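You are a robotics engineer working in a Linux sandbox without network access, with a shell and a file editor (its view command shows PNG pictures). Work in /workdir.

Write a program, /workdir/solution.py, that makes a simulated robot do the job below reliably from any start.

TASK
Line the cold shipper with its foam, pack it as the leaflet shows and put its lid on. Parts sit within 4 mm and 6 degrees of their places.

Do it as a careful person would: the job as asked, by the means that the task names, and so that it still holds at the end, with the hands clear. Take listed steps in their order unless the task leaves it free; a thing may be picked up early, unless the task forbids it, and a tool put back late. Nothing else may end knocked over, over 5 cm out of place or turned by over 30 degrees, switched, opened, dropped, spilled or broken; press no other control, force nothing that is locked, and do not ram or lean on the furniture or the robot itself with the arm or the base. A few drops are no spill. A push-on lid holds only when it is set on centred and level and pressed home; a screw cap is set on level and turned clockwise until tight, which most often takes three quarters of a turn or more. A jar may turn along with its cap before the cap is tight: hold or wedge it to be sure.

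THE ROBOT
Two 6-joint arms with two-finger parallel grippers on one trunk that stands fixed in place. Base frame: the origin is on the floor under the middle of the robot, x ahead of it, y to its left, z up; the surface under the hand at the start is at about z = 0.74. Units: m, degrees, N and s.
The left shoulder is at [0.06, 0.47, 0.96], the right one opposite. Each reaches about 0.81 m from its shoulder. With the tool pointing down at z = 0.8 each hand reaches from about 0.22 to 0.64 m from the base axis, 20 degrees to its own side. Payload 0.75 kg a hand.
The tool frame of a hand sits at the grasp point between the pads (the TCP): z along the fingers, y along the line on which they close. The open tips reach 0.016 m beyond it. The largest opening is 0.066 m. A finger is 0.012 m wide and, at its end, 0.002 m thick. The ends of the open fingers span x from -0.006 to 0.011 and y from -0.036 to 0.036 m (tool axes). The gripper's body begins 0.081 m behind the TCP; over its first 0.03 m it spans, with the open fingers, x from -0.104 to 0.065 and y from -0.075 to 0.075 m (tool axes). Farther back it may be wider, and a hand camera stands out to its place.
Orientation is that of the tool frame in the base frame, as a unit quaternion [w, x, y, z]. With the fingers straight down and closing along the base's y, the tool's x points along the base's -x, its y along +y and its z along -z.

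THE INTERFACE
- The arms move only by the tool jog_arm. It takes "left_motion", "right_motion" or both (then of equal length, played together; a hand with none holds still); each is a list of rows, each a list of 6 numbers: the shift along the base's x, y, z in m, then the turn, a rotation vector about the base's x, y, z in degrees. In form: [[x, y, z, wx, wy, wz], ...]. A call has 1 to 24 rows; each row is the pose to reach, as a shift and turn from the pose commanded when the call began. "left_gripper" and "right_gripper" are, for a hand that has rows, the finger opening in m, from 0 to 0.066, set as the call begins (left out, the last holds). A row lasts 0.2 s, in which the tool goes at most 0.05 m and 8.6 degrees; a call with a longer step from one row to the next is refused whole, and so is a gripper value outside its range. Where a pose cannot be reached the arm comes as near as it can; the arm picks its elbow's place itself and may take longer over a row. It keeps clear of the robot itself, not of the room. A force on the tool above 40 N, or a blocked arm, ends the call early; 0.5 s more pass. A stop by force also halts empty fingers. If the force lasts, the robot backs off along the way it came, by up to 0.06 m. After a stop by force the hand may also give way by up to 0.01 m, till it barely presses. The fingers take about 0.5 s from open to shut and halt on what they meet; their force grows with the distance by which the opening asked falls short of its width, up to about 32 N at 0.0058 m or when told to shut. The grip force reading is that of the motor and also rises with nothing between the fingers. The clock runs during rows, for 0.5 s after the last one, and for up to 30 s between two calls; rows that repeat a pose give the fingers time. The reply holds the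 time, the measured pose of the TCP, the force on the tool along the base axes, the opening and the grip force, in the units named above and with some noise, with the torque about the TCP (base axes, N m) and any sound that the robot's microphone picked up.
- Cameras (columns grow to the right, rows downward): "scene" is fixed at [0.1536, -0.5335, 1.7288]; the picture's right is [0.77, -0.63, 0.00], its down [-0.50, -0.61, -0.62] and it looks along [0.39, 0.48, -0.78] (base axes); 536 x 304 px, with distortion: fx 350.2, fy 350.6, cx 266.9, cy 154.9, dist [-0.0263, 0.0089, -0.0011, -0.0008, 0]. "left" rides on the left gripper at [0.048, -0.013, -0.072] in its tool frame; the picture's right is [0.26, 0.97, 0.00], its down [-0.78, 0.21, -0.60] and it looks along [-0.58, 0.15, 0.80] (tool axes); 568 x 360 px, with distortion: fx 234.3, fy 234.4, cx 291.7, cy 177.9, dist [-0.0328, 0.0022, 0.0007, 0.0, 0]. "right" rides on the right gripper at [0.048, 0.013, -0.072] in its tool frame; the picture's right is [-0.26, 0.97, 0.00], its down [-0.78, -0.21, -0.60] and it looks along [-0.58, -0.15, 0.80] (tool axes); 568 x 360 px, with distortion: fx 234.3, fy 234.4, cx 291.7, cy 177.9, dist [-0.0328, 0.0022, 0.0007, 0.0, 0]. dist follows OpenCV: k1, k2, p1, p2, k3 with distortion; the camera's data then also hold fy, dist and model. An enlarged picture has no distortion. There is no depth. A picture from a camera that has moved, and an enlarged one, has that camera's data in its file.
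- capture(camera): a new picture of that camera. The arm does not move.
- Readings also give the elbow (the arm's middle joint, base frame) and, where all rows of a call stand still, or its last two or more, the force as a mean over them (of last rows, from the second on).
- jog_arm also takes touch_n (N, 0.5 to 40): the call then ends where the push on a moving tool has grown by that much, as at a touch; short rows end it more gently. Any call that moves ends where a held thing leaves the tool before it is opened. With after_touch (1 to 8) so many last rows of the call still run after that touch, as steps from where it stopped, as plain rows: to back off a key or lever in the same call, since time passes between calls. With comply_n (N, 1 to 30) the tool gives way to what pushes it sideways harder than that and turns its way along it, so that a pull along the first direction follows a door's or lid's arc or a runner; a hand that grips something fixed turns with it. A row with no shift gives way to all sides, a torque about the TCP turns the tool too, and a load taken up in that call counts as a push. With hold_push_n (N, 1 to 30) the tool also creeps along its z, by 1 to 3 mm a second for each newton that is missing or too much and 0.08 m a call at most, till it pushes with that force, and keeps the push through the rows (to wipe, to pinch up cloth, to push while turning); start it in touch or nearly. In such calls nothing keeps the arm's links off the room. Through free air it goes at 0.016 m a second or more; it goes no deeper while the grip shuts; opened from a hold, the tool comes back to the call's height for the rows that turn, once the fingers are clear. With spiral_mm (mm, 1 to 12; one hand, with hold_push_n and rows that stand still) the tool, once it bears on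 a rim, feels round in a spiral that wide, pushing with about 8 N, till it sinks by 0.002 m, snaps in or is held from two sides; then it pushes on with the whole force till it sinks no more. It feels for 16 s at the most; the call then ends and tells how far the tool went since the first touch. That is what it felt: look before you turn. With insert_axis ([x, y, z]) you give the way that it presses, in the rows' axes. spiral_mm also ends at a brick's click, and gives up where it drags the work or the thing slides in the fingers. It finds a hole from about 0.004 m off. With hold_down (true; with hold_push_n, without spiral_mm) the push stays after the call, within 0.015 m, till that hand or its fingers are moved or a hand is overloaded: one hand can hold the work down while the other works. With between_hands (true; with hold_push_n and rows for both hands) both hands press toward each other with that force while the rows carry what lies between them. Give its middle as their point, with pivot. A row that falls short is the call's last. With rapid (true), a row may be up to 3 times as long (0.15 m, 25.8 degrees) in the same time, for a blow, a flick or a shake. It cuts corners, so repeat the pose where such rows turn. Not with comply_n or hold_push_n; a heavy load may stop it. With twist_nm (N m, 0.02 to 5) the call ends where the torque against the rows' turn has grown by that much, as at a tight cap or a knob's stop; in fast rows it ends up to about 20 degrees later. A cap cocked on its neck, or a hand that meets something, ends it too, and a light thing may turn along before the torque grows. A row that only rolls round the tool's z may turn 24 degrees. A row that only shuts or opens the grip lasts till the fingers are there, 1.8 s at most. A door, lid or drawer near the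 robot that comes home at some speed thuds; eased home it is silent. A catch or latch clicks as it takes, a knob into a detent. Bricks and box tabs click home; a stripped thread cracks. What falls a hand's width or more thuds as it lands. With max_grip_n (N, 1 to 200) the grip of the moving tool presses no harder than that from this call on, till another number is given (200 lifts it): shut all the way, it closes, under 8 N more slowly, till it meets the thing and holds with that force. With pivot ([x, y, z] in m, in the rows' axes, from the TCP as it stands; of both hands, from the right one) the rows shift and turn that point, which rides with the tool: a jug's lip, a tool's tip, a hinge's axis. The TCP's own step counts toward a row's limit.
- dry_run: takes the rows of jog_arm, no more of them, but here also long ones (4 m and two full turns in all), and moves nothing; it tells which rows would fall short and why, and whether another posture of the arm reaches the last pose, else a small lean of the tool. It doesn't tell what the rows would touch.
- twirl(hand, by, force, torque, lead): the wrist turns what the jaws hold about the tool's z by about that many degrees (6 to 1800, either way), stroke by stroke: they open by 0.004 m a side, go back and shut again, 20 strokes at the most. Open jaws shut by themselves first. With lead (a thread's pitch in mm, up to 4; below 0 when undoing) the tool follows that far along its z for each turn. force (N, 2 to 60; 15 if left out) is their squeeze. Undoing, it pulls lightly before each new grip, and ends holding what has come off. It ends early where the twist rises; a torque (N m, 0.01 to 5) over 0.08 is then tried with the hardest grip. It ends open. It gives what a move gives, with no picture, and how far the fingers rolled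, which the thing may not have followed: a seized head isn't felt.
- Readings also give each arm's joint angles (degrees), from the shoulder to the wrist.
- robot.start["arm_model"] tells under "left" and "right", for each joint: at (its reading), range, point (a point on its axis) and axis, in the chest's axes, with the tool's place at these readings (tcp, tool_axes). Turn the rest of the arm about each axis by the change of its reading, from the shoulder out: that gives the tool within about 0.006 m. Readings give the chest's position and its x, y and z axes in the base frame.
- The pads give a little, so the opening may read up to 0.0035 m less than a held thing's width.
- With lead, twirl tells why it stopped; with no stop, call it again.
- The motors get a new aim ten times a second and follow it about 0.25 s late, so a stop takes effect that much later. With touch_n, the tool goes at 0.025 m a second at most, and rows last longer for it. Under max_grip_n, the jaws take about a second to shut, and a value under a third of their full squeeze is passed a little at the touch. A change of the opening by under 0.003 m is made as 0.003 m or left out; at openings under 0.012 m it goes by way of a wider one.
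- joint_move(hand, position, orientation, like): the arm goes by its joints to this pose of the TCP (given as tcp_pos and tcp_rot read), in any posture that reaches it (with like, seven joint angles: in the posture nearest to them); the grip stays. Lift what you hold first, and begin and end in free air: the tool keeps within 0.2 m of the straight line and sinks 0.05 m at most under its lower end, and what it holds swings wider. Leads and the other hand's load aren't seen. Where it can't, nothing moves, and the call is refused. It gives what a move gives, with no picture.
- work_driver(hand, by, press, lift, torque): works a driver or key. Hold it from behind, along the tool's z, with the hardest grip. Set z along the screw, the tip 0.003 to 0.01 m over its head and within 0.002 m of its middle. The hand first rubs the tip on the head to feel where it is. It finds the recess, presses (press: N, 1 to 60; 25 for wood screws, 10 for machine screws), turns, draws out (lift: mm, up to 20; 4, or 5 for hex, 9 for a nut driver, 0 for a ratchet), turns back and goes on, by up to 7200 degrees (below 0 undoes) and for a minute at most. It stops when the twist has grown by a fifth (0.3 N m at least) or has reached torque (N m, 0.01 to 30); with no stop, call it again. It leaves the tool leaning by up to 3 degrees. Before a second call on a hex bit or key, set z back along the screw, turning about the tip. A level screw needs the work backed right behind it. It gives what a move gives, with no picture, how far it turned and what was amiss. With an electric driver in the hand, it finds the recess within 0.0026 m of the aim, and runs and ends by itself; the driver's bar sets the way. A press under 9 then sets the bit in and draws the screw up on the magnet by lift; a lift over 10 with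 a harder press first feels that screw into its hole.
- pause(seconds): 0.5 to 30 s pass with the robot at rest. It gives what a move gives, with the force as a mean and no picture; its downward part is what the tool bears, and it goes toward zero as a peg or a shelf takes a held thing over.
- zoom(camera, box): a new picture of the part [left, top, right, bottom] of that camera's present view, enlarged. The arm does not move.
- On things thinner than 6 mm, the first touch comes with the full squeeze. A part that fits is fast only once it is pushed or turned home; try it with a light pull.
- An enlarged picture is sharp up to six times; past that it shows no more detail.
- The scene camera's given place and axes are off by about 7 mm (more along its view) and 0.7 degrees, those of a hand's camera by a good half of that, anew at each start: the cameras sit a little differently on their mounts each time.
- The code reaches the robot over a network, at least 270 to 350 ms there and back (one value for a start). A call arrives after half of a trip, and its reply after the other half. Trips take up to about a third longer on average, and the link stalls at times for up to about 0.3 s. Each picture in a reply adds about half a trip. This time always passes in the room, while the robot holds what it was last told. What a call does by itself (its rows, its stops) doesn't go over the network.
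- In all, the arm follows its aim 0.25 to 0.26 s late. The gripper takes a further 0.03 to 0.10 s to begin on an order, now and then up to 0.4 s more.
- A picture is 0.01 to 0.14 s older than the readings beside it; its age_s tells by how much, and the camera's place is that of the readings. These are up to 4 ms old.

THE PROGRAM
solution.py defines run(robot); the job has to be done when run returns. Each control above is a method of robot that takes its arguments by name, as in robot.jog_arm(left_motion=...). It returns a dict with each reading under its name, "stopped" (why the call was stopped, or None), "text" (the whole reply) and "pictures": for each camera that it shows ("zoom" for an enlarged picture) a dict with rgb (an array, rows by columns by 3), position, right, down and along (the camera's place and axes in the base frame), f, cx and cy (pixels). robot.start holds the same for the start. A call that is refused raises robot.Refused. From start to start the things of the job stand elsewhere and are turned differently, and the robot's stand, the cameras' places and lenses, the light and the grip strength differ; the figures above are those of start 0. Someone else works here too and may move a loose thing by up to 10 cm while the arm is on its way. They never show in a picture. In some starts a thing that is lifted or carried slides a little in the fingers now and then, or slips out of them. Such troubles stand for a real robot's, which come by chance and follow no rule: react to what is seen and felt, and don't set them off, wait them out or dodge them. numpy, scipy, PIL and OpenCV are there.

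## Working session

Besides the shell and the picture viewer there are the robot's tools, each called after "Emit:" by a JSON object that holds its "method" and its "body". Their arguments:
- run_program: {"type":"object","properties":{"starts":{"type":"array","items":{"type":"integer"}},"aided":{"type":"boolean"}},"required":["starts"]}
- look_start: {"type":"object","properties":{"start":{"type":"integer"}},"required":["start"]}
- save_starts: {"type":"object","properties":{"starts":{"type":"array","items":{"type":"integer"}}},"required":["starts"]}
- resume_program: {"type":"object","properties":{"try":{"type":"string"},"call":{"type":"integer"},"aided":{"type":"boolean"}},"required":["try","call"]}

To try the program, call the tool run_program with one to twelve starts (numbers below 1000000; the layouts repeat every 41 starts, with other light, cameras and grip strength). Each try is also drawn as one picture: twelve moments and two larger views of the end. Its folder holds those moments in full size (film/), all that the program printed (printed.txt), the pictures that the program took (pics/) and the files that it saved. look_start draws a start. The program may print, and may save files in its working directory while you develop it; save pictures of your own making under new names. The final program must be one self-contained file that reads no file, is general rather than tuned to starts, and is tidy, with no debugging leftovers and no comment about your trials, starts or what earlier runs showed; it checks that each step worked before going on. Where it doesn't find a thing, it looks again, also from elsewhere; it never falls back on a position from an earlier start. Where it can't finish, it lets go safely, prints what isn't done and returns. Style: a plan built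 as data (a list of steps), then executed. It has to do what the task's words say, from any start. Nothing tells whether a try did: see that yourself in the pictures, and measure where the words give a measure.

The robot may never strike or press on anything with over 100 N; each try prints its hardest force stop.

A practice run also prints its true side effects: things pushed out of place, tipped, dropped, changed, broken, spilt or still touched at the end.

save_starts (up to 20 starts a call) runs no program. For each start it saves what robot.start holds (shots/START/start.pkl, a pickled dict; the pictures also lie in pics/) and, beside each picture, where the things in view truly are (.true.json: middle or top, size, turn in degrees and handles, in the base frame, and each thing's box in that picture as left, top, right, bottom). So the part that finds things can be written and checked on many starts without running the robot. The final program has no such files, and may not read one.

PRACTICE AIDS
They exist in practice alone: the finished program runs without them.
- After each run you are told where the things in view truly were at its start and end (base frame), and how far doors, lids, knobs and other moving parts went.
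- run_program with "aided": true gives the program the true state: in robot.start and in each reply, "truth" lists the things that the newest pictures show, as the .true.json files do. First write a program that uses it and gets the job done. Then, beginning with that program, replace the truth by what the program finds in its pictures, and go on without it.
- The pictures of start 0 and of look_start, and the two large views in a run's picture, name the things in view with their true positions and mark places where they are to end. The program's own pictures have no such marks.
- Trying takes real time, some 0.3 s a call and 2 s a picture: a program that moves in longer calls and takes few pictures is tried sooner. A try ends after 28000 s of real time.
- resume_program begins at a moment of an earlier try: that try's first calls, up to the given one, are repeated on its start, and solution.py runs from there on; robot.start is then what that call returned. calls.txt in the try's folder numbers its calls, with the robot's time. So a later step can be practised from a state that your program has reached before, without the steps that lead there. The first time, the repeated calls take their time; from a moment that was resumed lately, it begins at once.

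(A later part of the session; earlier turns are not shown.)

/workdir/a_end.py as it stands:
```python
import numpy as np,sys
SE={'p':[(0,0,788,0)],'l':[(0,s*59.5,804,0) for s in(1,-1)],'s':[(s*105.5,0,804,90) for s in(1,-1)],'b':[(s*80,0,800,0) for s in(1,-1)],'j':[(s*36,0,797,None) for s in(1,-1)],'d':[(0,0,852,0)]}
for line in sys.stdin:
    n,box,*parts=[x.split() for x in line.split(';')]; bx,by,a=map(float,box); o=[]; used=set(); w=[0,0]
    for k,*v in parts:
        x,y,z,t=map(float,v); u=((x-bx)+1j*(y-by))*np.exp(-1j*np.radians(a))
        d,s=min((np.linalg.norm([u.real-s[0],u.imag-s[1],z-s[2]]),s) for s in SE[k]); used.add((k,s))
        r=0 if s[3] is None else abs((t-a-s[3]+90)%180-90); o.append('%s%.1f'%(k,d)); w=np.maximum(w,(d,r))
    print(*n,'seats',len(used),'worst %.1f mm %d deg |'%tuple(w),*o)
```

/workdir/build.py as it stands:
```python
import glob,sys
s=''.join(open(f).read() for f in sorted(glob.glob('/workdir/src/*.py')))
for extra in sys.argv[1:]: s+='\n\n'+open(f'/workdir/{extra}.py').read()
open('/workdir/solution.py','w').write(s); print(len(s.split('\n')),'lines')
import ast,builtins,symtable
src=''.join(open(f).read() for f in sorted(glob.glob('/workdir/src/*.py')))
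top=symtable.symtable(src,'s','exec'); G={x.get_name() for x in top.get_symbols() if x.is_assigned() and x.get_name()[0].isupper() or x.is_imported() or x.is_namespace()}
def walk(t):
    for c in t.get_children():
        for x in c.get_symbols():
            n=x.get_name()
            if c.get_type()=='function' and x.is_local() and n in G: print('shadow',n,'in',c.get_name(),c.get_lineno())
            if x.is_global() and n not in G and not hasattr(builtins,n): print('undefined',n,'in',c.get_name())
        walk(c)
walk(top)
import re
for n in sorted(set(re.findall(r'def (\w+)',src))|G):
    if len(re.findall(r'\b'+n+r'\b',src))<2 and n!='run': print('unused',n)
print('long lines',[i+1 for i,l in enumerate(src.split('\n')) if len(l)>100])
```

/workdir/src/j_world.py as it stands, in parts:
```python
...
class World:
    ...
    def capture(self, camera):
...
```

Emit:
{"method": "resume_program", "body": {"try": "042_start8", "call": 368, "aided": true}}

```text
start 8: the program crashed; ended at 646 s after 1 calls; force stops 0; side effects: ship ice is still touched; picture: runs/043_start8/film.png
truly, at the start (base frame, m): cold shipper middle [0.417, 0.014, 0.781], turned -109.0 degrees; foam floor pad middle [0.35, 0.293, 0.784], turned 98.0 degrees; long foam panel middle [0.59, 0.28, 0.788], turned -90.0 degrees; short foam panel middle [0.48, 0.344, 0.788], turned -90.0 degrees; ice brick middle [0.34, -0.202, 0.784], turned -74.0 degrees; frozen pesto jar middle [0.373, -0.384, 0.781], turned 122.0 degrees; long foam panel middle [0.535, 0.28, 0.788], turned -90.0 degrees; short foam panel middle [0.48, 0.216, 0.788], turned -90.0 degrees; ice brick middle [0.469, -0.169, 0.784], turned -68.0 degrees; frozen pesto jar middle [0.322, -0.485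, 0.781], turned -25.0 degrees; shipper lid middle [0.617, -0.327, 0.768], turned -175.0 degrees
truly, at the end (base frame, m): cold shipper middle [0.317, 0.149, 0.781], turned -94.0 degrees; foam floor pad middle [0.318, 0.149, 0.788], turned 86.0 degrees; long foam panel middle [0.377, 0.145, 0.804], turned -94.0 degrees; short foam panel middle [0.31, 0.044, 0.804], turned -4.0 degrees; ice brick middle [0.356, -0.132, 0.913], turned -65.0 degrees; frozen pesto jar middle [0.373, -0.384, 0.781], turned 122.0 degrees; long foam panel middle [0.257, 0.154, 0.804], turned -94.0 degrees; short foam panel middle [0.324, 0.255, 0.804], turned -4.0 degrees; ice brick middle [0.325, 0.229, 0.8], turned -94.0 degrees; frozen pesto jar middle [0.322, -0.485, 0.781], turned -25.0 degrees; shipper lid middle [0.617, -0.327, 0.768], turned -175.0 degrees
truly, parts that move: brown pizza box left lid wing turns from 90 (shut) to 0 (open) degrees: 0 at the start, 0 to 0 on the way, 0 at the end; brown pizza box left back ear turns from 90 (shut) to 0 (open) degrees: 0 at the start, 0 to 0 on the way, 0 at the end; brown pizza box lid turns from 90 (shut) to 0 (open) degrees: -0 at the start, -0 to -0 on the way, -0 at the end; brown pizza box lid flap turns from 90 (shut) to 0 (open) degrees: 0 at the start, 0 to 0 on the way, 0 at the end; brown pizza box back wall turns from 90 (shut) to 0 (open) degrees: -0 at the start, -0 to -0 on the way, -0 at the end
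Traceback (most recent call last):
  File "solution.py", line 4, in run
    print(c, r["right_tcp_pos"], r["right_tcp_rot"], r["right_width"], r["right_finger_force"],
             ~^^^^^^^^^^^^^^^^^
KeyError: 'right_tcp_pos'
```

Emit:
{"method": "resume_program", "body": {"try": "042_start13", "call": 371, "aided": true}}

```text
start 13: the program crashed; ended at 667 s after 1 calls; force stops 0; side effects: ship ice is still touched; picture: runs/044_start13/film.png
truly, at the start (base frame, m): cold shipper middle [0.517, 0.013, 0.781], turned 57.0 degrees; foam floor pad middle [0.349, 0.305, 0.784], turned -95.0 degrees; long foam panel middle [0.59, 0.28, 0.788], turned -90.0 degrees; short foam panel middle [0.48, 0.344, 0.788], turned -90.0 degrees; ice brick middle [0.464, -0.193, 0.784], turned -116.0 degrees; frozen pesto jar middle [0.312, -0.323, 0.781], turned 81.0 degrees; long foam panel middle [0.535, 0.28, 0.788], turned -90.0 degrees; short foam panel middle [0.48, 0.216, 0.788], turned -90.0 degrees; ice brick middle [0.338, -0.179, 0.784], turned -103.0 degrees; frozen pesto jar middle [0.333, -0.469, 0.781], turned -56.0 degrees; shipper lid middle [0.613, -0.384, 0.768], turned -155.0 degrees
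truly, at the end (base frame, m): cold shipper middle [0.322, 0.03, 0.781], turned 87.0 degrees; foam floor pad middle [0.322, 0.029, 0.788], turned -93.0 degrees; long foam panel middle [0.383, 0.027, 0.804], turned -93.0 degrees; short foam panel middle [0.318, -0.076, 0.804], turned -3.0 degrees; ice brick middle [0.442, -0.234, 0.751], turned 82.0 degrees; frozen pesto jar middle [0.31, -0.323, 0.781], turned 81.0 degrees; long foam panel middle [0.262, 0.033, 0.804], turned -93.0 degrees; short foam panel middle [0.328, 0.136, 0.804], turned -3.0 degrees; ice brick middle [0.305, -0.195, 0.886], turned -41.0 degrees; frozen pesto jar middle [0.333, -0.469, 0.781], turned -56.0 degrees; shipper lid middle [0.613, -0.384, 0.768], turned -155.0 degrees; frozen sausage stromboli middle [0.475, -0.558, 0.756], turned -87.0 degrees
truly, parts that move: brown pizza box lid flap turns from 90 (shut) to 0 (open) degrees: 0 at the start, 0 to 0 on the way, 0 at the end; brown pizza box left lid wing turns from 90 (shut) to 0 (open) degrees: 0 at the start, 0 to 0 on the way, 0 at the end; brown pizza box lid turns from 90 (shut) to 0 (open) degrees: -0 at the start, -0 to -0 on the way, -0 at the end; brown pizza box left back ear turns from 90 (shut) to 0 (open) degrees: 0 at the start, 0 to 0 on the way, 0 at the end; brown pizza box right lid wing turns from 90 (shut) to 0 (open) degrees: 0 at the start, 0 to 0 on the way, 0 at the end
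Traceback (most recent call last):
  File "solution.py", line 4, in run
    print(c, r["right_tcp_pos"], r["right_tcp_rot"], r["right_width"], r["right_finger_force"],
             ~^^^^^^^^^^^^^^^^^
KeyError: 'right_tcp_pos'
```

```bash
cd /workdir && python3 build.py && ls runs | tail -3 && ls runs/04[34]*/pics
```

```text
2063 lines
long lines []
042_start9
043_start8
044_start13
runs/043_start8/pics:
416_right.json
416_right.png

runs/044_start13/pics:
419_right.json
419_right.png
```

```bash
cd /workdir && cp solution.py old/final_c.py && md5sum solution.py && grep -n -i -E "truth|open\(|pickle|import os|DEV|LOG\(" solution.py | head; tail -16 solution.py
```

```text
c9ed0e425bd5f36eb79a6f87bc463a86  solution.py
407:# Mean and spread of log(red/green), log(blue/green) and log(brightness), and how well such a
441:        red, green, blue = cv2.split(np.log(self.rgb + 10))
485:    """Standard deviations of a frame's pose, from millimetres and degrees."""
748:        light = np.log(ALBEDO[material] * (1.6 + normal[..., 2]))
823:        worth = np.log(0.15 + np.minimum(mass, 1))
1196:    def open(self):
1875:        hand.open()
2006:                hand.open()
                return self.world.watch(hand, self.world.shipper.middle())
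            except MISHAPS as trouble:
                print(f"trouble: {trouble}")


def run(robot):
    job = Job(robot)
    job.work()
    for hand in job.world.hands:
        job.withdraw(hand)
    for step in PLAN:
        if step in job.done:
            shift, turn = job.misfit(step, job.done[step])
            print(f"done: {step.title} ({shift / MM:.1f} mm and {turn / DEG:.1f} degrees off)")
        else:
            print(f"NOT done: {step.title}")
```

Emit:
{"method": "run_program", "body": {"starts": [10252,10542,10833,11123,11414,11704,11995,12285,12576,12866,13157,13447]}}

```text
start 10252: the program ran to its end; ended at 1249 s after 755 calls; force stops 0; side effects: none; picture: runs/045_start10252/film.png
truly, at the start (base frame, m): cold shipper middle [0.485, 0.078, 0.781], turned -43.0 degrees; foam floor pad middle [0.343, 0.394, 0.784], turned -103.0 degrees; long foam panel middle [0.59, 0.38, 0.788], turned -90.0 degrees; short foam panel middle [0.48, 0.444, 0.788], turned -90.0 degrees; ice brick middle [0.385, -0.101, 0.784], turned -85.0 degrees; frozen pesto jar middle [0.404, -0.241, 0.781], turned -71.0 degrees; long foam panel middle [0.535, 0.38, 0.788], turned -90.0 degrees; short foam panel middle [0.48, 0.316, 0.788], turned -90.0 degrees; ice brick middle [0.332, -0.154, 0.784], turned -92.0 degrees; frozen pesto jar middle [0.35, -0.357, 0.781], turned 98.0 degrees; shipper lid middle [0.548, -0.221, 0.768], turned -100.0 degrees
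truly, at the end (base frame, m): cold shipper middle [0.331, 0.27, 0.781], turned -89.0 degrees; shipper lid middle [0.331, 0.271, 0.852], turned -90.0 degrees
truly, parts that move: brown pizza box lid flap turns from 90 (shut) to 0 (open) degrees: 0 at the start, 0 to 0 on the way, 0 at the end; brown pizza box left lid wing turns from 90 (shut) to 0 (open) degrees: 0 at the start, 0 to 0 on the way, 0 at the end; brown pizza box lid turns from 90 (shut) to 0 (open) degrees: -0 at the start, -0 to -0 on the way, -0 at the end; brown pizza box left back ear turns from 90 (shut) to 0 (open) degrees: 0 at the start, 0 to 0 on the way, 0 at the end; brown pizza box back wall turns from 90 (shut) to 0 (open) degrees: -0 at the start, -0 to -0 on the way, -0 at the end; brown pizza box left side turns from 90 (shut) to 0 (open) degrees: 0 at the start, 0 to 0 on the way, 0 at the end; brown pizza box right lid wing turns from 90 (shut) to 0 (open) degrees: 0 at the start, 0 to 0 on the way, 0 at the end
trouble: stopped in row 6 (right hand): the held thing left the tool; the commanded pose is now the measured one
trouble: the ice brick is not where it was
trouble: stopped in row 4 (left hand): the held thing left the tool; the commanded pose is now the measured one
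trouble: the shipper lid has been moved
done: lay the floor pad in (0.7 mm and 0.2 degrees off)
done: stand the first long panel in (1.1 mm and 0.5 degrees off)
done: stand the second long panel in (0.4 mm and 1.1 degrees off)
done: stand the first short panel in (0.9 mm and 0.2 degrees off)
done: stand the second short panel in (1.3 mm and 0.7 degrees off)
done: put the first ice brick in its slot (0.8 mm and 0.5 degrees off)
done: put the second ice brick in its slot (0.6 mm and 1.0 degrees off)
done: put the first jar in its pocket (0.2 mm and 1.3 degrees off)
done: put the second jar in its pocket (0.6 mm and 1.4 degrees off)
done: put the lid on (0.9 mm and 0.3 degrees off)

start 10542: the program ran to its end; ended at 1005 s after 654 calls; force stops 0; side effects: none; picture: runs/045_start10542/film.png
truly, at the start (base frame, m): cold shipper middle [0.538, 0.046, 0.781], turned 1.0 degrees; foam floor pad middle [0.445, 0.405, 0.784], turned -86.0 degrees; long foam panel middle [0.69, 0.38, 0.788], turned -90.0 degrees; short foam panel middle [0.58, 0.444, 0.788], turned -90.0 degrees; ice brick middle [0.432, -0.109, 0.784], turned -87.0 degrees; frozen pesto jar middle [0.494, -0.257, 0.781], turned -96.0 degrees; long foam panel middle [0.635, 0.38, 0.788], turned -90.0 degrees; short foam panel middle [0.58, 0.316, 0.788], turned -90.0 degrees; ice brick middle [0.462, -0.171, 0.784], turned -75.0 degrees; frozen pesto jar middle [0.405, -0.308, 0.781], turned 90.0 degrees; shipper lid middle [0.631, -0.243, 0.768], turned -93.0 degrees
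truly, at the end (base frame, m): cold shipper middle [0.418, 0.12, 0.781], turned -88.0 degrees; shipper lid middle [0.418, 0.12, 0.852], turned -88.0 degrees
truly, parts that move: brown pizza box left lid wing turns from 90 (shut) to 0 (open) degrees: 0 at the start, 0 to 0 on the way, 0 at the end; brown pizza box lid flap turns from 90 (shut) to 0 (open) degrees: 0 at the start, 0 to 0 on the way, 0 at the end; brown pizza box left back ear turns from 90 (shut) to 0 (open) degrees: 0 at the start, 0 to 0 on the way, 0 at the end; brown pizza box left side turns from 90 (shut) to 0 (open) degrees: 0 at the start, 0 to 0 on the way, 0 at the end; brown pizza box lid turns from 90 (shut) to 0 (open) degrees: -0 at the start, -0 to -0 on the way, -0 at the end; brown pizza box back wall turns from 90 (shut) to 0 (open) degrees: -0 at the start, -0 to -0 on the way, -0 at the end; brown pizza box right lid wing turns from 90 (shut) to 0 (open) degrees: 0 at the start, 0 to 0 on the way, 0 at the end
done: lay the floor pad in (1.1 mm and 0.3 degrees off)
done: stand the first long panel in (1.2 mm and 1.0 degrees off)
done: stand the second long panel in (0.3 mm and 1.0 degrees off)
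done: stand the first short panel in (0.4 mm and 0.3 degrees off)
done: stand the second short panel in (1.8 mm and 0.4 degrees off)
done: put the first ice brick in its slot (0.7 mm and 0.8 degrees off)
done: put the second ice brick in its slot (0.8 mm and 0.6 degrees off)
done: put the first jar in its pocket (0.5 mm and 0.4 degrees off)
done: put the second jar in its pocket (0.9 mm and 0.8 degrees off)
done: put the lid on (0.3 mm and 0.4 degrees off)

start 10833: the program ran to its end; ended at 683 s after 456 calls; force stops 0; side effects: none; picture: runs/045_start10833/film.png
truly, at the start (base frame, m): cold shipper middle [0.433, 0.05, 0.781], turned 3.0 degrees; foam floor pad middle [0.352, 0.295, 0.784], turned -87.0 degrees; long foam panel middle [0.59, 0.28, 0.788], turned -90.0 degrees; short foam panel middle [0.48, 0.344, 0.788], turned -90.0 degrees; ice brick middle [0.354, -0.142, 0.784], turned -62.0 degrees; frozen pesto jar middle [0.502, -0.107, 0.781], turned -92.0 degrees; long foam panel middle [0.535, 0.28, 0.788], turned -90.0 degrees; short foam panel middle [0.48, 0.216, 0.788], turned -90.0 degrees; ice brick middle [0.477, -0.189, 0.784], turned -117.0 degrees; frozen pesto jar middle [0.291, -0.343, 0.781], turned 85.0 degrees; shipper lid middle [0.508, -0.364, 0.768], turned 172.0 degrees; cold shipper leaflet middle [0.789, 0.031, 0.873], turned -93.0 degrees
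truly, at the end (base frame, m): cold shipper middle [0.36, 0.006, 0.781], turned 3.0 degrees; foam floor pad middle [0.36, 0.006, 0.788], turned -177.0 degrees; long foam panel middle [0.364, -0.053, 0.804], turned 3.0 degrees; short foam panel middle [0.255, -0.001, 0.804], turned -87.0 degrees; ice brick middle [0.44, 0.012, 0.8], turned -177.0 degrees; frozen pesto jar middle [0.397, 0.008, 0.797], turned -143.0 degrees; long foam panel middle [0.356, 0.065, 0.804], turned 3.0 degrees; short foam panel middle [0.465, 0.012, 0.804], turned -87.0 degrees; ice brick middle [0.28, 0.002, 0.8], turned -177.0 degrees; frozen pesto jar middle [0.325, 0.004, 0.797], turned 80.0 degrees; shipper lid middle [0.359, 0.004, 0.852], turned -177.0 degrees; frozen sausage stromboli middle [0.475, -0.558, 0.756], turned -87.0 degrees
truly, parts that move: brown pizza box lid flap turns from 90 (shut) to 0 (open) degrees: 0 at the start, 0 to 0 on the way, 0 at the end; brown pizza box lid turns from 90 (shut) to 0 (open) degrees: -0 at the start, -0 to -0 on the way, -0 at the end; brown pizza box back wall turns from 90 (shut) to 0 (open) degrees: -0 at the start, -0 to -0 on the way, -0 at the end; brown pizza box right lid wing turns from 90 (shut) to 0 (open) degrees: 0 at the start, 0 to 0 on the way, 0 at the end; brown pizza box left lid wing turns from 90 (shut) to 0 (open) degrees: 0 at the start, 0 to 0 on the way, 0 at the end
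trouble: the pesto jar has been moved
done: lay the floor pad in (1.0 mm and 0.2 degrees off)
done: stand the first long panel in (0.5 mm and 0.2 degrees off)
done: stand the second long panel in (0.9 mm and 0.7 degrees off)
done: stand the first short panel in (1.0 mm and 0.2 degrees off)
done: stand the second short panel in (1.7 mm and 0.4 degrees off)
done: put the first ice brick in its slot (1.0 mm and 0.7 degrees off)
done: put the second ice brick in its slot (1.0 mm and 0.1 degrees off)
done: put the first jar in its pocket (1.3 mm and 0.9 degrees off)
done: put the second jar in its pocket (0.9 mm and 1.1 degrees off)
done: put the lid on (1.9 mm and 0.1 degrees off)

start 11123: the program ran to its end; ended at 856 s after 576 calls; force stops 0; side effects: none; picture: runs/045_start11123/film.png
truly, at the start (base frame, m): cold shipper middle [0.567, 0.098, 0.781], turned 30.0 degrees; foam floor pad middle [0.403, 0.392, 0.784], turned -82.0 degrees; long foam panel middle [0.64, 0.38, 0.788], turned -90.0 degrees; short foam panel middle [0.53, 0.444, 0.788], turned -90.0 degrees; ice brick middle [0.455, -0.094, 0.784], turned -65.0 degrees; frozen pesto jar middle [0.406, -0.244, 0.781], turned 9.0 degrees; long foam panel middle [0.585, 0.38, 0.788], turned -90.0 degrees; short foam panel middle [0.53, 0.316, 0.788], turned -90.0 degrees; ice brick middle [0.375, -0.166, 0.784], turned -88.0 degrees; frozen pesto jar middle [0.421, -0.361, 0.781], turned 110.0 degrees; shipper lid middle [0.603, -0.24, 0.768], turned -97.0 degrees
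truly, at the end (base frame, m): cold shipper middle [0.385, -0.038, 0.781], turned 1.0 degrees; foam floor pad middle [0.385, -0.038, 0.788], turned -180.0 degrees; long foam panel middle [0.386, -0.098, 0.804], turned 0.0 degrees; short foam panel middle [0.278, -0.04, 0.804], turned -89.0 degrees; ice brick middle [0.464, -0.038, 0.8], turned 1.0 degrees; frozen pesto jar middle [0.42, -0.038, 0.797], turned 20.0 degrees; long foam panel middle [0.385, 0.022, 0.804], turned 1.0 degrees; short foam panel middle [0.491, -0.038, 0.804], turned -90.0 degrees; ice brick middle [0.305, -0.038, 0.8], turned -180.0 degrees; frozen pesto jar middle [0.348, -0.038, 0.797], turned 118.0 degrees; shipper lid middle [0.386, -0.039, 0.852], turned -180.0 degrees; frozen sausage stromboli middle [0.525, -0.458, 0.756], turned -87.0 degrees; brown pizza box lid flap middle [0.48, -0.542, 0.741], turned to 0.0 degrees (shut 90.0, open 0.0); brown pizza box left lid wing middle [0.364, -0.66, 0.741], turned to 0.0 degrees (shut 90.0, open 0.0)
truly, parts that move: brown pizza box lid flap turns from 90 (shut) to 0 (open) degrees: 0 at the start, 0 to 0 on the way, 0 at the end; brown pizza box left lid wing turns from 90 (shut) to 0 (open) degrees: 0 at the start, 0 to 0 on the way, 0 at the end; brown pizza box lid turns from 90 (shut) to 0 (open) degrees: -0 at the start, -0 to -0 on the way, -0 at the end; brown pizza box back wall turns from 90 (shut) to 0 (open) degrees: -0 at the start, -0 to -0 on the way, -0 at the end; brown pizza box right lid wing turns from 90 (shut) to 0 (open) degrees: 0 at the start, 0 to 0 on the way, 0 at the end
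trouble: stopped in row 1 (left hand): the held thing left the tool; the commanded pose is now the measured one
done: lay the floor pad in (0.8 mm and 0.5 degrees off)
done: stand the first long panel in (0.6 mm and 0.3 degrees off)
done: stand the second long panel in (0.5 mm and 0.6 degrees off)
done: stand the first short panel in (1.1 mm and 1.3 degrees off)
done: stand the second short panel in (1.2 mm and 0.4 degrees off)
done: put the first ice brick in its slot (1.0 mm and 0.6 degrees off)
done: put the second ice brick in its slot (1.3 mm and 0.2 degrees off)
done: put the first jar in its pocket (0.6 mm and 0.3 degrees off)
done: put the second jar in its pocket (0.9 mm and 0.5 degrees off)
done: put the lid on (1.3 mm and 0.2 degrees off)

start 11414: the program ran to its end; ended at 749 s after 470 calls; force stops 0; side effects: none; picture: runs/045_start11414/film.png
truly, at the start (base frame, m): cold shipper middle [0.458, 0.01, 0.781], turned 25.0 degrees; foam floor pad middle [0.342, 0.26, 0.784], turned -91.0 degrees; long foam panel middle [0.59, 0.28, 0.788], turned -90.0 degrees; short foam panel middle [0.48, 0.344, 0.788], turned -90.0 degrees; ice brick middle [0.448, -0.156, 0.784], turned -122.0 degrees; frozen pesto jar middle [0.339, -0.369, 0.781], turned -60.0 degrees; long foam panel middle [0.535, 0.28, 0.788], turned -90.0 degrees; short foam panel middle [0.48, 0.216, 0.788], turned -90.0 degrees; ice brick middle [0.307, -0.191, 0.784], turned -75.0 degrees; frozen pesto jar middle [0.391, -0.477, 0.781], turned 63.0 degrees; shipper lid middle [0.692, -0.282, 0.768], turned 169.0 degrees
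truly, at the end (base frame, m): cold shipper middle [0.356, -0.008, 0.781], turned -5.0 degrees; foam floor pad middle [0.357, -0.007, 0.788], turned 175.0 degrees; long foam panel middle [0.352, -0.067, 0.804], turned -5.0 degrees; short foam panel middle [0.252, 0.002, 0.804], turned -95.0 degrees; ice brick middle [0.437, -0.015, 0.8], turned 175.0 degrees; frozen pesto jar middle [0.393, -0.012, 0.797], turned -62.0 degrees; long foam panel middle [0.363, 0.052, 0.804], turned -5.0 degrees; short foam panel middle [0.462, -0.018, 0.804], turned -95.0 degrees; ice brick middle [0.277, -0.001, 0.8], turned -5.0 degrees; frozen pesto jar middle [0.321, -0.005, 0.797], turned 63.0 degrees; shipper lid middle [0.357, -0.009, 0.852], turned 175.0 degrees; frozen sausage stromboli middle [0.475, -0.558, 0.756], turned -87.0 degrees; brown pizza box lid flap middle [0.43, -0.642, 0.741], turned to 0.0 degrees (shut 90.0, open 0.0)
truly, parts that move: brown pizza box lid flap turns from 90 (shut) to 0 (open) degrees: 0 at the start, 0 to 0 on the way, 0 at the end; brown pizza box left lid wing turns from 90 (shut) to 0 (open) degrees: 0 at the start, 0 to 0 on the way, 0 at the end; brown pizza box left back ear turns from 90 (shut) to 0 (open) degrees: 0 at the start, 0 to 0 on the way, 0 at the end; brown pizza box lid turns from 90 (shut) to 0 (open) degrees: -0 at the start, -0 to -0 on the way, -0 at the end; brown pizza box right lid wing turns from 90 (shut) to 0 (open) degrees: 0 at the start, 0 to 0 on the way, 0 at the end
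done: lay the floor pad in (0.3 mm and 0.2 degrees off)
done: stand the first long panel in (0.9 mm and 0.1 degrees off)
done: stand the second long panel in (0.3 mm and 0.4 degrees off)
done: stand the first short panel in (1.8 mm and 0.5 degrees off)
done: stand the second short panel in (1.2 mm and 0.2 degrees off)
done: put the first ice brick in its slot (0.8 mm and 0.9 degrees off)
done: put the second ice brick in its slot (0.9 mm and 0.3 degrees off)
done: put the first jar in its pocket (0.8 mm and 0.9 degrees off)
done: put the second jar in its pocket (0.7 mm and 1.0 degrees off)
done: put the lid on (1.0 mm and 0.4 degrees off)

start 11704: the program ran to its end; ended at 961 s after 598 calls; force stops 0; side effects: none; picture: runs/045_start11704/film.png
truly, at the start (base frame, m): cold shipper middle [0.545, 0.117, 0.781], turned -114.0 degrees; foam floor pad middle [0.406, 0.432, 0.784], turned 86.0 degrees; long foam panel middle [0.64, 0.43, 0.788], turned -90.0 degrees; short foam panel middle [0.53, 0.494, 0.788], turned -90.0 degrees; ice brick middle [0.403, -0.069, 0.784], turned -91.0 degrees; frozen pesto jar middle [0.38, 0.049, 0.781], turned -96.0 degrees; long foam panel middle [0.585, 0.43, 0.788], turned -90.0 degrees; short foam panel middle [0.53, 0.366, 0.788], turned -90.0 degrees; ice brick middle [0.534, -0.066, 0.784], turned -89.0 degrees; frozen pesto jar middle [0.305, -0.043, 0.781], turned -27.0 degrees; shipper lid middle [0.667, -0.225, 0.768], turned -100.0 degrees
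truly, at the end (base frame, m): cold shipper middle [0.43, 0.178, 0.781], turned -25.0 degrees; shipper lid middle [0.429, 0.178, 0.852], turned -25.0 degrees; frozen sausage stromboli middle [0.525, -0.408, 0.756], turned -87.0 degrees
truly, parts that move: brown pizza box lid flap turns from 90 (shut) to 0 (open) degrees: 0 at the start, 0 to 0 on the way, 0 at the end; brown pizza box left lid wing turns from 90 (shut) to 0 (open) degrees: 0 at the start, 0 to 0 on the way, 0 at the end; brown pizza box lid turns from 90 (shut) to 0 (open) degrees: -0 at the start, -0 to -0 on the way, -0 at the end; brown pizza box left back ear turns from 90 (shut) to 0 (open) degrees: 0 at the start, 0 to 0 on the way, 0 at the end; brown pizza box left side turns from 90 (shut) to 0 (open) degrees: 0 at the start, 0 to 0 on the way, 0 at the end; brown pizza box back wall turns from 90 (shut) to 0 (open) degrees: -0 at the start, -0 to -0 on the way, -0 at the end; brown pizza box right lid wing turns from 90 (shut) to 0 (open) degrees: 0 at the start, 0 to 0 on the way, 0 at the end
trouble: stopped in row 5 (right hand): the held thing left the tool; the commanded pose is now the measured one
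done: lay the floor pad in (0.8 mm and 0.4 degrees off)
done: stand the first long panel in (0.8 mm and 0.5 degrees off)
done: stand the second long panel in (1.3 mm and 0.5 degrees off)
done: stand the first short panel in (1.6 mm and 0.7 degrees off)
done: stand the second short panel in (1.1 mm and 0.3 degrees off)
done: put the first ice brick in its slot (1.2 mm and 0.5 degrees off)
done: put the second ice brick in its slot (0.9 mm and 0.5 degrees off)
done: put the first jar in its pocket (0.3 mm and 0.6 degrees off)
done: put the second jar in its pocket (0.9 mm and 1.4 degrees off)
done: put the lid on (1.1 mm and 0.1 degrees off)

start 11995: the program ran to its end; ended at 901 s after 550 calls; force stops 0; side effects: none; picture: runs/045_start11995/film.png
truly, at the start (base frame, m): cold shipper middle [0.437, 0.115, 0.781], turned -8.0 degrees; foam floor pad middle [0.391, 0.341, 0.784], turned -92.0 degrees; long foam panel middle [0.64, 0.33, 0.788], turned -90.0 degrees; short foam panel middle [0.53, 0.394, 0.788], turned -90.0 degrees; ice brick middle [0.477, -0.059, 0.784], turned -75.0 degrees; frozen pesto jar middle [0.64, 0.044, 0.781], turned -36.0 degrees; long foam panel middle [0.585, 0.33, 0.788], turned -90.0 degrees; short foam panel middle [0.53, 0.266, 0.788], turned -90.0 degrees; ice brick middle [0.459, -0.13, 0.784], turned -123.0 degrees; frozen pesto jar middle [0.317, -0.226, 0.781], turned -90.0 degrees; shipper lid middle [0.612, -0.274, 0.768], turned -82.0 degrees
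truly, at the end (base frame, m): cold shipper middle [0.414, -0.066, 0.781], turned 7.0 degrees; shipper lid middle [0.413, -0.064, 0.852], turned -173.0 degrees; frozen sausage stromboli middle [0.525, -0.508, 0.756], turned -87.0 degrees; brown pizza box lid flap middle [0.48, -0.592, 0.741], turned to 0.0 degrees (shut 90.0, open 0.0); brown pizza box left lid wing middle [0.364, -0.71, 0.741], turned to 0.0 degrees (shut 90.0, open 0.0)
truly, parts that move: brown pizza box lid flap turns from 90 (shut) to 0 (open) degrees: 0 at the start, 0 to 0 on the way, 0 at the end; brown pizza box left lid wing turns from 90 (shut) to 0 (open) degrees: 0 at the start, 0 to 0 on the way, 0 at the end; brown pizza box left back ear turns from 90 (shut) to 0 (open) degrees: 0 at the start, 0 to 0 on the way, 0 at the end; brown pizza box lid turns from 90 (shut) to 0 (open) degrees: -0 at the start, -0 to -0 on the way, -0 at the end; brown pizza box back wall turns from 90 (shut) to 0 (open) degrees: -0 at the start, -0 to -0 on the way, -0 at the end; brown pizza box right lid wing turns from 90 (shut) to 0 (open) degrees: 0 at the start, 0 to 0 on the way, 0 at the end; brown pizza box left side turns from 90 (shut) to 0 (open) degrees: 0 at the start, 0 to 0 on the way, 0 at the end
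trouble: stopped in row 21 (right hand): the held thing left the tool; the commanded pose is now the measured one
done: lay the floor pad in (0.9 mm and 0.3 degrees off)
done: stand the first long panel in (0.8 mm and 0.1 degrees off)
done: stand the second long panel in (1.1 mm and 0.1 degrees off)
done: stand the first short panel in (1.3 mm and 1.1 degrees off)
done: stand the second short panel in (1.2 mm and 0.6 degrees off)
done: put the first ice brick in its slot (0.3 mm and 0.6 degrees off)
done: put the second ice brick in its slot (0.4 mm and 0.4 degrees off)
done: put the first jar in its pocket (0.2 mm and 0.2 degrees off)
done: put the second jar in its pocket (1.1 mm and 0.4 degrees off)
done: put the lid on (1.7 mm and 0.3 degrees off)

start 12285: the program ran to its end; ended at 1002 s after 605 calls; force stops 0; side effects: none; picture: runs/045_start12285/film.png
truly, at the start (base frame, m): cold shipper middle [0.47, 0.086, 0.781], turned -9.0 degrees; foam floor pad middle [0.412, 0.391, 0.784], turned -86.0 degrees; long foam panel middle [0.64, 0.38, 0.788], turned -90.0 degrees; short foam panel middle [0.53, 0.444, 0.788], turned -90.0 degrees; ice brick middle [0.42, -0.088, 0.784], turned -86.0 degrees; frozen pesto jar middle [0.443, -0.264, 0.781], turned -84.0 degrees; long foam panel middle [0.585, 0.38, 0.788], turned -90.0 degrees; short foam panel middle [0.53, 0.316, 0.788], turned -90.0 degrees; ice brick middle [0.447, -0.156, 0.784], turned -108.0 degrees; frozen pesto jar middle [0.398, -0.351, 0.781], turned 138.0 degrees; shipper lid middle [0.604, -0.165, 0.768], turned -99.0 degrees
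truly, at the end (base frame, m): cold shipper middle [0.376, 0.098, 0.781], turned -99.0 degrees; long foam panel middle [0.317, 0.108, 0.804], turned -99.0 degrees; short foam panel middle [0.392, 0.202, 0.804], turned -9.0 degrees; shipper lid middle [0.376, 0.098, 0.852], turned -100.0 degrees
truly, parts that move: brown pizza box lid flap turns from 90 (shut) to 0 (open) degrees: 0 at the start, 0 to 0 on the way, 0 at the end; brown pizza box left lid wing turns from 90 (shut) to 0 (open) degrees: 0 at the start, 0 to 0 on the way, 0 at the end; brown pizza box lid turns from 90 (shut) to 0 (open) degrees: -0 at the start, -0 to -0 on the way, -0 at the end; brown pizza box back wall turns from 90 (shut) to 0 (open) degrees: -0 at the start, -0 to -0 on the way, -0 at the end; brown pizza box right lid wing turns from 90 (shut) to 0 (open) degrees: 0 at the start, 0 to 0 on the way, 0 at the end; brown pizza box left back ear turns from 90 (shut) to 0 (open) degrees: 0 at the start, 0 to 0 on the way, 0 at the end
trouble: the shipper lid has been moved
done: lay the floor pad in (0.7 mm and 0.2 degrees off)
done: stand the first long panel in (0.8 mm and 0.3 degrees off)
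done: stand the second long panel in (0.7 mm and 0.6 degrees off)
done: stand the first short panel in (0.8 mm and 0.6 degrees off)
done: stand the second short panel in (0.6 mm and 0.5 degrees off)
done: put the first ice brick in its slot (1.4 mm and 1.0 degrees off)
done: put the second ice brick in its slot (1.0 mm and 0.6 degrees off)
done: put the first jar in its pocket (0.4 mm and 0.6 degrees off)
done: put the second jar in its pocket (0.8 mm and 1.0 degrees off)
done: put the lid on (0.9 mm and 0.5 degrees off)

start 12576: the program ran to its end; ended at 823 s after 521 calls; force stops 0; side effects: none; picture: runs/045_start12576/film.png
truly, at the start (base frame, m): cold shipper middle [0.432, 0.077, 0.781], turned 135.0 degrees; foam floor pad middle [0.353, 0.365, 0.784], turned 93.0 degrees; long foam panel middle [0.59, 0.38, 0.788], turned -90.0 degrees; short foam panel middle [0.48, 0.444, 0.788], turned -90.0 degrees; ice brick middle [0.377, -0.112, 0.784], turned -85.0 degrees; frozen pesto jar middle [0.388, -0.283, 0.781], turned 90.0 degrees; long foam panel middle [0.535, 0.38, 0.788], turned -90.0 degrees; short foam panel middle [0.48, 0.316, 0.788], turned -90.0 degrees; ice brick middle [0.358, -0.17, 0.784], turned -94.0 degrees; frozen pesto jar middle [0.345, -0.383, 0.781], turned 142.0 degrees; shipper lid middle [0.524, -0.241, 0.768], turned -92.0 degrees
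truly, at the end (base frame, m): cold shipper middle [0.304, 0.058, 0.781], turned 91.0 degrees; foam floor pad middle [0.305, 0.059, 0.788], turned 91.0 degrees; long foam panel middle [0.246, 0.058, 0.804], turned -89.0 degrees; short foam panel middle [0.305, 0.165, 0.804], turned 1.0 degrees; ice brick middle [0.307, -0.021, 0.8], turned -89.0 degrees; frozen pesto jar middle [0.306, 0.023, 0.797], turned -172.0 degrees; long foam panel middle [0.365, 0.059, 0.804], turned -89.0 degrees; short foam panel middle [0.307, -0.046, 0.804], turned 1.0 degrees; ice brick middle [0.305, 0.139, 0.8], turned -89.0 degrees; frozen pesto jar middle [0.304, 0.095, 0.797], turned 139.0 degrees; shipper lid middle [0.305, 0.058, 0.852], turned -89.0 degrees; frozen sausage stromboli middle [0.475, -0.458, 0.756], turned -87.0 degrees; brown pizza box lid flap middle [0.43, -0.542, 0.741], turned to 0.0 degrees (shut 90.0, open 0.0)
truly, parts that move: brown pizza box lid flap turns from 90 (shut) to 0 (open) degrees: 0 at the start, 0 to 0 on the way, 0 at the end; brown pizza box left lid wing turns from 90 (shut) to 0 (open) degrees: 0 at the start, 0 to 0 on the way, 0 at the end; brown pizza box lid turns from 90 (shut) to 0 (open) degrees: -0 at the start, -0 to -0 on the way, -0 at the end; brown pizza box left back ear turns from 90 (shut) to 0 (open) degrees: 0 at the start, 0 to 0 on the way, 0 at the end; brown pizza box back wall turns from 90 (shut) to 0 (open) degrees: -0 at the start, -0 to -0 on the way, -0 at the end; brown pizza box left side turns from 90 (shut) to 0 (open) degrees: 0 at the start, 0 to 0 on the way, 0 at the end; brown pizza box right lid wing turns from 90 (shut) to 0 (open) degrees: 0 at the start, 0 to 0 on the way, 0 at the end
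trouble: the pesto jar has been moved
trouble: the pesto jar has been moved
done: lay the floor pad in (0.6 mm and 0.3 degrees off)
done: stand the first long panel in (0.4 mm and 0.5 degrees off)
done: stand the second long panel in (0.3 mm and 0.5 degrees off)
done: stand the first short panel in (1.6 mm and 0.4 degrees off)
done: stand the second short panel in (1.5 mm and 0.1 degrees off)
done: put the first ice brick in its slot (1.2 mm and 0.5 degrees off)
done: put the second ice brick in its slot (1.4 mm and 0.6 degrees off)
done: put the first jar in its pocket (0.7 mm and 0.2 degrees off)
done: put the second jar in its pocket (0.8 mm and 1.5 degrees off)
done: put the lid on (0.7 mm and 0.1 degrees off)

start 12866: the program ran to its end; ended at 756 s after 487 calls; force stops 0; side effects: none; picture: runs/045_start12866/film.png
truly, at the start (base frame, m): cold shipper middle [0.461, 0.084, 0.781], turned 168.0 degrees; foam floor pad middle [0.367, 0.357, 0.784], turned -84.0 degrees; long foam panel middle [0.59, 0.38, 0.788], turned -90.0 degrees; short foam panel middle [0.48, 0.444, 0.788], turned -90.0 degrees; ice brick middle [0.44, -0.098, 0.784], turned -63.0 degrees; frozen pesto jar middle [0.352, -0.279, 0.781], turned 110.0 degrees; long foam panel middle [0.535, 0.38, 0.788], turned -90.0 degrees; short foam panel middle [0.48, 0.316, 0.788], turned -90.0 degrees; ice brick middle [0.328, -0.075, 0.784], turned -98.0 degrees; frozen pesto jar middle [0.377, -0.377, 0.781], turned 160.0 degrees; shipper lid middle [0.562, -0.289, 0.768], turned -14.0 degrees
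truly, at the end (base frame, m): cold shipper middle [0.361, -0.059, 0.781], turned -176.0 degrees; foam floor pad middle [0.361, -0.058, 0.788], turned -176.0 degrees; long foam panel middle [0.366, -0.119, 0.804], turned 4.0 degrees; short foam panel middle [0.256, -0.066, 0.804], turned -86.0 degrees; ice brick middle [0.282, -0.065, 0.8], turned -176.0 degrees; frozen pesto jar middle [0.397, -0.057, 0.797], turned 120.0 degrees; long foam panel middle [0.358, 0.001, 0.804], turned 4.0 degrees; short foam panel middle [0.466, -0.053, 0.804], turned -86.0 degrees; ice brick middle [0.441, -0.053, 0.8], turned 3.0 degrees; frozen pesto jar middle [0.325, -0.062, 0.797], turned 164.0 degrees; shipper lid middle [0.361, -0.058, 0.852], turned 4.0 degrees; frozen sausage stromboli middle [0.475, -0.458, 0.756], turned -87.0 degrees; brown pizza box lid flap middle [0.43, -0.542, 0.741], turned to 0.0 degrees (shut 90.0, open 0.0); brown pizza box left lid wing middle [0.314, -0.66, 0.741], turned to 0.0 degrees (shut 90.0, open 0.0); brown pizza box lid middle [0.43, -0.663, 0.741], turned to -0.0 degrees (shut 90.0, open 0.0); brown pizza box right lid wing middle [0.546, -0.66, 0.741], turned to 0.0 degrees (shut 90.0, open 0.0)
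truly, parts that move: brown pizza box lid flap turns from 90 (shut) to 0 (open) degrees: 0 at the start, 0 to 0 on the way, 0 at the end; brown pizza box left lid wing turns from 90 (shut) to 0 (open) degrees: 0 at the start, 0 to 0 on the way, 0 at the end; brown pizza box lid turns from 90 (shut) to 0 (open) degrees: -0 at the start, -0 to -0 on the way, -0 at the end; brown pizza box back wall turns from 90 (shut) to 0 (open) degrees: -0 at the start, -0 to -0 on the way, -0 at the end; brown pizza box left back ear turns from 90 (shut) to 0 (open) degrees: 0 at the start, 0 to 0 on the way, 0 at the end; brown pizza box left side turns from 90 (shut) to 0 (open) degrees: 0 at the start, 0 to 0 on the way, 0 at the end; brown pizza box right lid wing turns from 90 (shut) to 0 (open) degrees: 0 at the start, 0 to 0 on the way, 0 at the end
done: lay the floor pad in (0.3 mm and 0.2 degrees off)
done: stand the first long panel in (1.0 mm and 0.2 degrees off)
done: stand the second long panel in (0.4 mm and 0.4 degrees off)
done: stand the first short panel in (1.2 mm and 0.2 degrees off)
done: stand the second short panel in (0.3 mm and 0.7 degrees off)
done: put the first ice brick in its slot (0.9 mm and 0.3 degrees off)
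done: put the second ice brick in its slot (0.9 mm and 0.5 degrees off)
done: put the first jar in its pocket (0.6 mm and 1.0 degrees off)
done: put the second jar in its pocket (0.9 mm and 1.0 degrees off)
done: put the lid on (0.5 mm and 0.1 degrees off)

start 13157: the program ran to its end; ended at 810 s after 525 calls; force stops 0; side effects: none; picture: runs/045_start13157/film.png
truly, at the start (base frame, m): cold shipper middle [0.495, -0.054, 0.781], turned -4.0 degrees; foam floor pad middle [0.348, 0.228, 0.784], turned -112.0 degrees; long foam panel middle [0.59, 0.28, 0.788], turned -90.0 degrees; short foam panel middle [0.48, 0.344, 0.788], turned -90.0 degrees; ice brick middle [0.308, -0.186, 0.784], turned -67.0 degrees; frozen pesto jar middle [0.383, -0.36, 0.781], turned 21.0 degrees; long foam panel middle [0.535, 0.28, 0.788], turned -90.0 degrees; short foam panel middle [0.48, 0.216, 0.788], turned -90.0 degrees; ice brick middle [0.377, -0.26, 0.784], turned -101.0 degrees; frozen pesto jar middle [0.381, -0.447, 0.781], turned -87.0 degrees; shipper lid middle [0.574, -0.286, 0.768], turned -83.0 degrees; frozen sausage stromboli middle [0.475, -0.558, 0.756], turned -87.0 degrees
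truly, at the end (base frame, m): cold shipper middle [0.362, -0.01, 0.781], turned -4.0 degrees; foam floor pad middle [0.362, -0.01, 0.788], turned 176.0 degrees; long foam panel middle [0.358, -0.07, 0.804], turned -4.0 degrees; short foam panel middle [0.258, -0.004, 0.804], turned -94.0 degrees; ice brick middle [0.442, -0.016, 0.8], turned 176.0 degrees; frozen pesto jar middle [0.399, -0.012, 0.797], turned 24.0 degrees; long foam panel middle [0.366, 0.05, 0.804], turned -4.0 degrees; short foam panel middle [0.468, -0.016, 0.804], turned -94.0 degrees; ice brick middle [0.282, -0.006, 0.8], turned -4.0 degrees; frozen pesto jar middle [0.326, -0.009, 0.797], turned -79.0 degrees; shipper lid middle [0.363, -0.011, 0.852], turned 177.0 degrees; frozen sausage stromboli middle [0.475, -0.558, 0.756], turned -87.0 degrees; brown pizza box lid flap middle [0.43, -0.642, 0.741], turned to 0.0 degrees (shut 90.0, open 0.0)
truly, parts that move: brown pizza box left lid wing turns from 90 (shut) to 0 (open) degrees: 0 at the start, 0 to 0 on the way, 0 at the end; brown pizza box lid flap turns from 90 (shut) to 0 (open) degrees: 0 at the start, 0 to 0 on the way, 0 at the end; brown pizza box lid turns from 90 (shut) to 0 (open) degrees: -0 at the start, -0 to -0 on the way, -0 at the end; brown pizza box left back ear turns from 90 (shut) to 0 (open) degrees: 0 at the start, 0 to 0 on the way, 0 at the end; brown pizza box right lid wing turns from 90 (shut) to 0 (open) degrees: 0 at the start, 0 to 0 on the way, 0 at the end
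trouble: stopped in row 4 (right hand): the held thing left the tool; the commanded pose is now the measured one
done: lay the floor pad in (0.6 mm and 0.2 degrees off)
done: stand the first long panel in (0.9 mm and 0.1 degrees off)
done: stand the second long panel in (0.3 mm and 0.4 degrees off)
done: stand the first short panel in (1.0 mm and 0.1 degrees off)
done: stand the second short panel in (1.4 mm and 0.4 degrees off)
done: put the first ice brick in its slot (0.6 mm and 0.6 degrees off)
done: put the second ice brick in its slot (0.6 mm and 0.3 degrees off)
done: put the first jar in its pocket (1.3 mm and 0.8 degrees off)
done: put the second jar in its pocket (0.3 mm and 1.2 degrees off)
done: put the lid on (1.1 mm and 0.1 degrees off)

start 13447: the program ran to its end; ended at 886 s after 572 calls; force stops 0; side effects: none; picture: runs/045_start13447/film.png
truly, at the start (base frame, m): cold shipper middle [0.481, 0.046, 0.781], turned -171.0 degrees; foam floor pad middle [0.382, 0.279, 0.784], turned -91.0 degrees; long foam panel middle [0.64, 0.33, 0.788], turned -90.0 degrees; short foam panel middle [0.53, 0.394, 0.788], turned -90.0 degrees; ice brick middle [0.441, -0.13, 0.784], turned -114.0 degrees; frozen pesto jar middle [0.451, -0.327, 0.781], turned 57.0 degrees; long foam panel middle [0.585, 0.33, 0.788], turned -90.0 degrees; short foam panel middle [0.53, 0.266, 0.788], turned -90.0 degrees; ice brick middle [0.383, -0.24, 0.784], turned -125.0 degrees; frozen pesto jar middle [0.435, -0.429, 0.781], turned 23.0 degrees; shipper lid middle [0.666, -0.289, 0.768], turned 161.0 degrees
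truly, at the end (base frame, m): cold shipper middle [0.381, -0.055, 0.781], turned -96.0 degrees; short foam panel middle [0.392, 0.051, 0.804], turned -6.0 degrees; shipper lid middle [0.382, -0.055, 0.852], turned -96.0 degrees; frozen sausage stromboli middle [0.525, -0.508, 0.756], turned -87.0 degrees; brown pizza box lid flap middle [0.48, -0.592, 0.741], turned to 0.0 degrees (shut 90.0, open 0.0); brown pizza box left lid wing middle [0.364, -0.71, 0.741], turned to 0.0 degrees (shut 90.0, open 0.0)
truly, parts that move: brown pizza box lid flap turns from 90 (shut) to 0 (open) degrees: 0 at the start, 0 to 0 on the way, 0 at the end; brown pizza box left lid wing turns from 90 (shut) to 0 (open) degrees: 0 at the start, 0 to 0 on the way, 0 at the end; brown pizza box lid turns from 90 (shut) to 0 (open) degrees: -0 at the start, -0 to -0 on the way, -0 at the end; brown pizza box back wall turns from 90 (shut) to 0 (open) degrees: -0 at the start, -0 to -0 on the way, -0 at the end; brown pizza box right lid wing turns from 90 (shut) to 0 (open) degrees: 0 at the start, 0 to 0 on the way, 0 at the end
trouble: the foam floor pad has been moved
done: lay the floor pad in (1.0 mm and 0.2 degrees off)
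done: stand the first long panel in (0.7 mm and 0.5 degrees off)
done: stand the second long panel in (0.8 mm and 0.4 degrees off)
done: stand the first short panel in (1.2 mm and 0.2 degrees off)
done: stand the second short panel in (0.9 mm and 0.4 degrees off)
done: put the first ice brick in its slot (0.8 mm and 0.3 degrees off)
done: put the second ice brick in its slot (0.7 mm and 0.5 degrees off)
done: put the first jar in its pocket (0.7 mm and 0.2 degrees off)
done: put the second jar in its pocket (0.7 mm and 0.5 degrees off)
done: put the lid on (1.8 mm and 0.2 degrees off)
```

```bash
cd /workdir && python3 a_end.py <<'EOF'
10833;360 6 3;p 360 6 788 -177;l 364 -53 804 3;s 255 -1 804 -87;b 440 12 800 -177;j 397 8 797 0;l 356 65 804 3;s 465 12 804 -87;b 280 2 800 -177;j 325 4 797 0;d 359 4 852 -177
11123;385 -38 1;p 385 -38 788 -180;l 386 -98 804 0;s 278 -40 804 -89;b 464 -38 800 1;j 420 -38 797 0;l 385 22 804 1;s 491 -38 804 -90;b 305 -38 800 -180;j 348 -38 797 0;d 386 -39 852 -180
11414;356 -8 -5;p 357 -7 788 175;l 352 -67 804 -5;s 252 2 804 -95;b 437 -15 800 175;j 393 -12 797 0;l 363 52 804 -5;s 462 -18 804 -95;b 277 -1 800 -5;j 321 -5 797 0;d 357 -9 852 175
12576;304 58 91;p 305 59 788 91;l 246 58 804 -89;s 305 165 804 1;b 307 -21 800 -89;j 306 23 797 0;l 365 59 804 -89;s 307 -46 804 1;b 305 139 800 -89;j 304 95 797 0;d 305 58 852 -89
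12866;361 -59 -176;p 361 -58 788 -176;l 366 -119 804 4;s 256 -66 804 -86;b 282 -65 800 -176;j 397 -57 797 0;l 358 1 804 4;s 466 -53 804 -86;b 441 -53 800 3;j 325 -62 797 0;d 361 -58 852 4
13157;362 -10 -4;p 362 -10 788 176;l 358 -70 804 -4;s 258 -4 804 -94;b 442 -16 800 176;j 399 -12 797 0;l 366 50 804 -4;s 468 -16 804 -94;b 282 -6 800 -4;j 326 -9 797 0;d 363 -11 852 177
EOF
for s in 10252 10542 11704 11995 12285 13447; do echo $s $(wc -l < runs/045_start$s/calls.txt); done
cat > solution.py <<'EOF'
def run(robot):
    robot.capture(camera="scene")
EOF
```

```text
10833 seats 10 worst 2.2 mm 0 deg | p0.0 l1.0 s1.5 b1.8 j1.1 l1.0 s0.6 b0.2 j1.0 d2.2
11123 seats 10 worst 1.9 mm 1 deg | p0.0 l0.5 s1.5 b1.7 j1.2 l1.2 s1.9 b1.4 j1.2 d1.4
11414 seats 10 worst 2.0 mm 0 deg | p1.4 l1.2 s1.4 b1.3 j1.4 l2.0 s1.2 b0.7 j0.9 d1.4
12576 seats 10 worst 3.2 mm 0 deg | p1.4 l1.8 s3.2 b1.9 j1.7 l1.5 s1.9 b2.6 j1.2 d1.0
12866 seats 10 worst 1.4 mm 1 deg | p1.0 l1.1 s0.4 b0.9 j0.5 l1.3 s1.4 b0.5 j0.5 d1.0
13157 seats 10 worst 1.8 mm 1 deg | p0.0 l0.7 s1.8 b0.5 j1.2 l0.7 s1.6 b1.6 j1.5 d1.4
10252 755
10542 654
11704 598
11995 550
12285 605
13447 572
```

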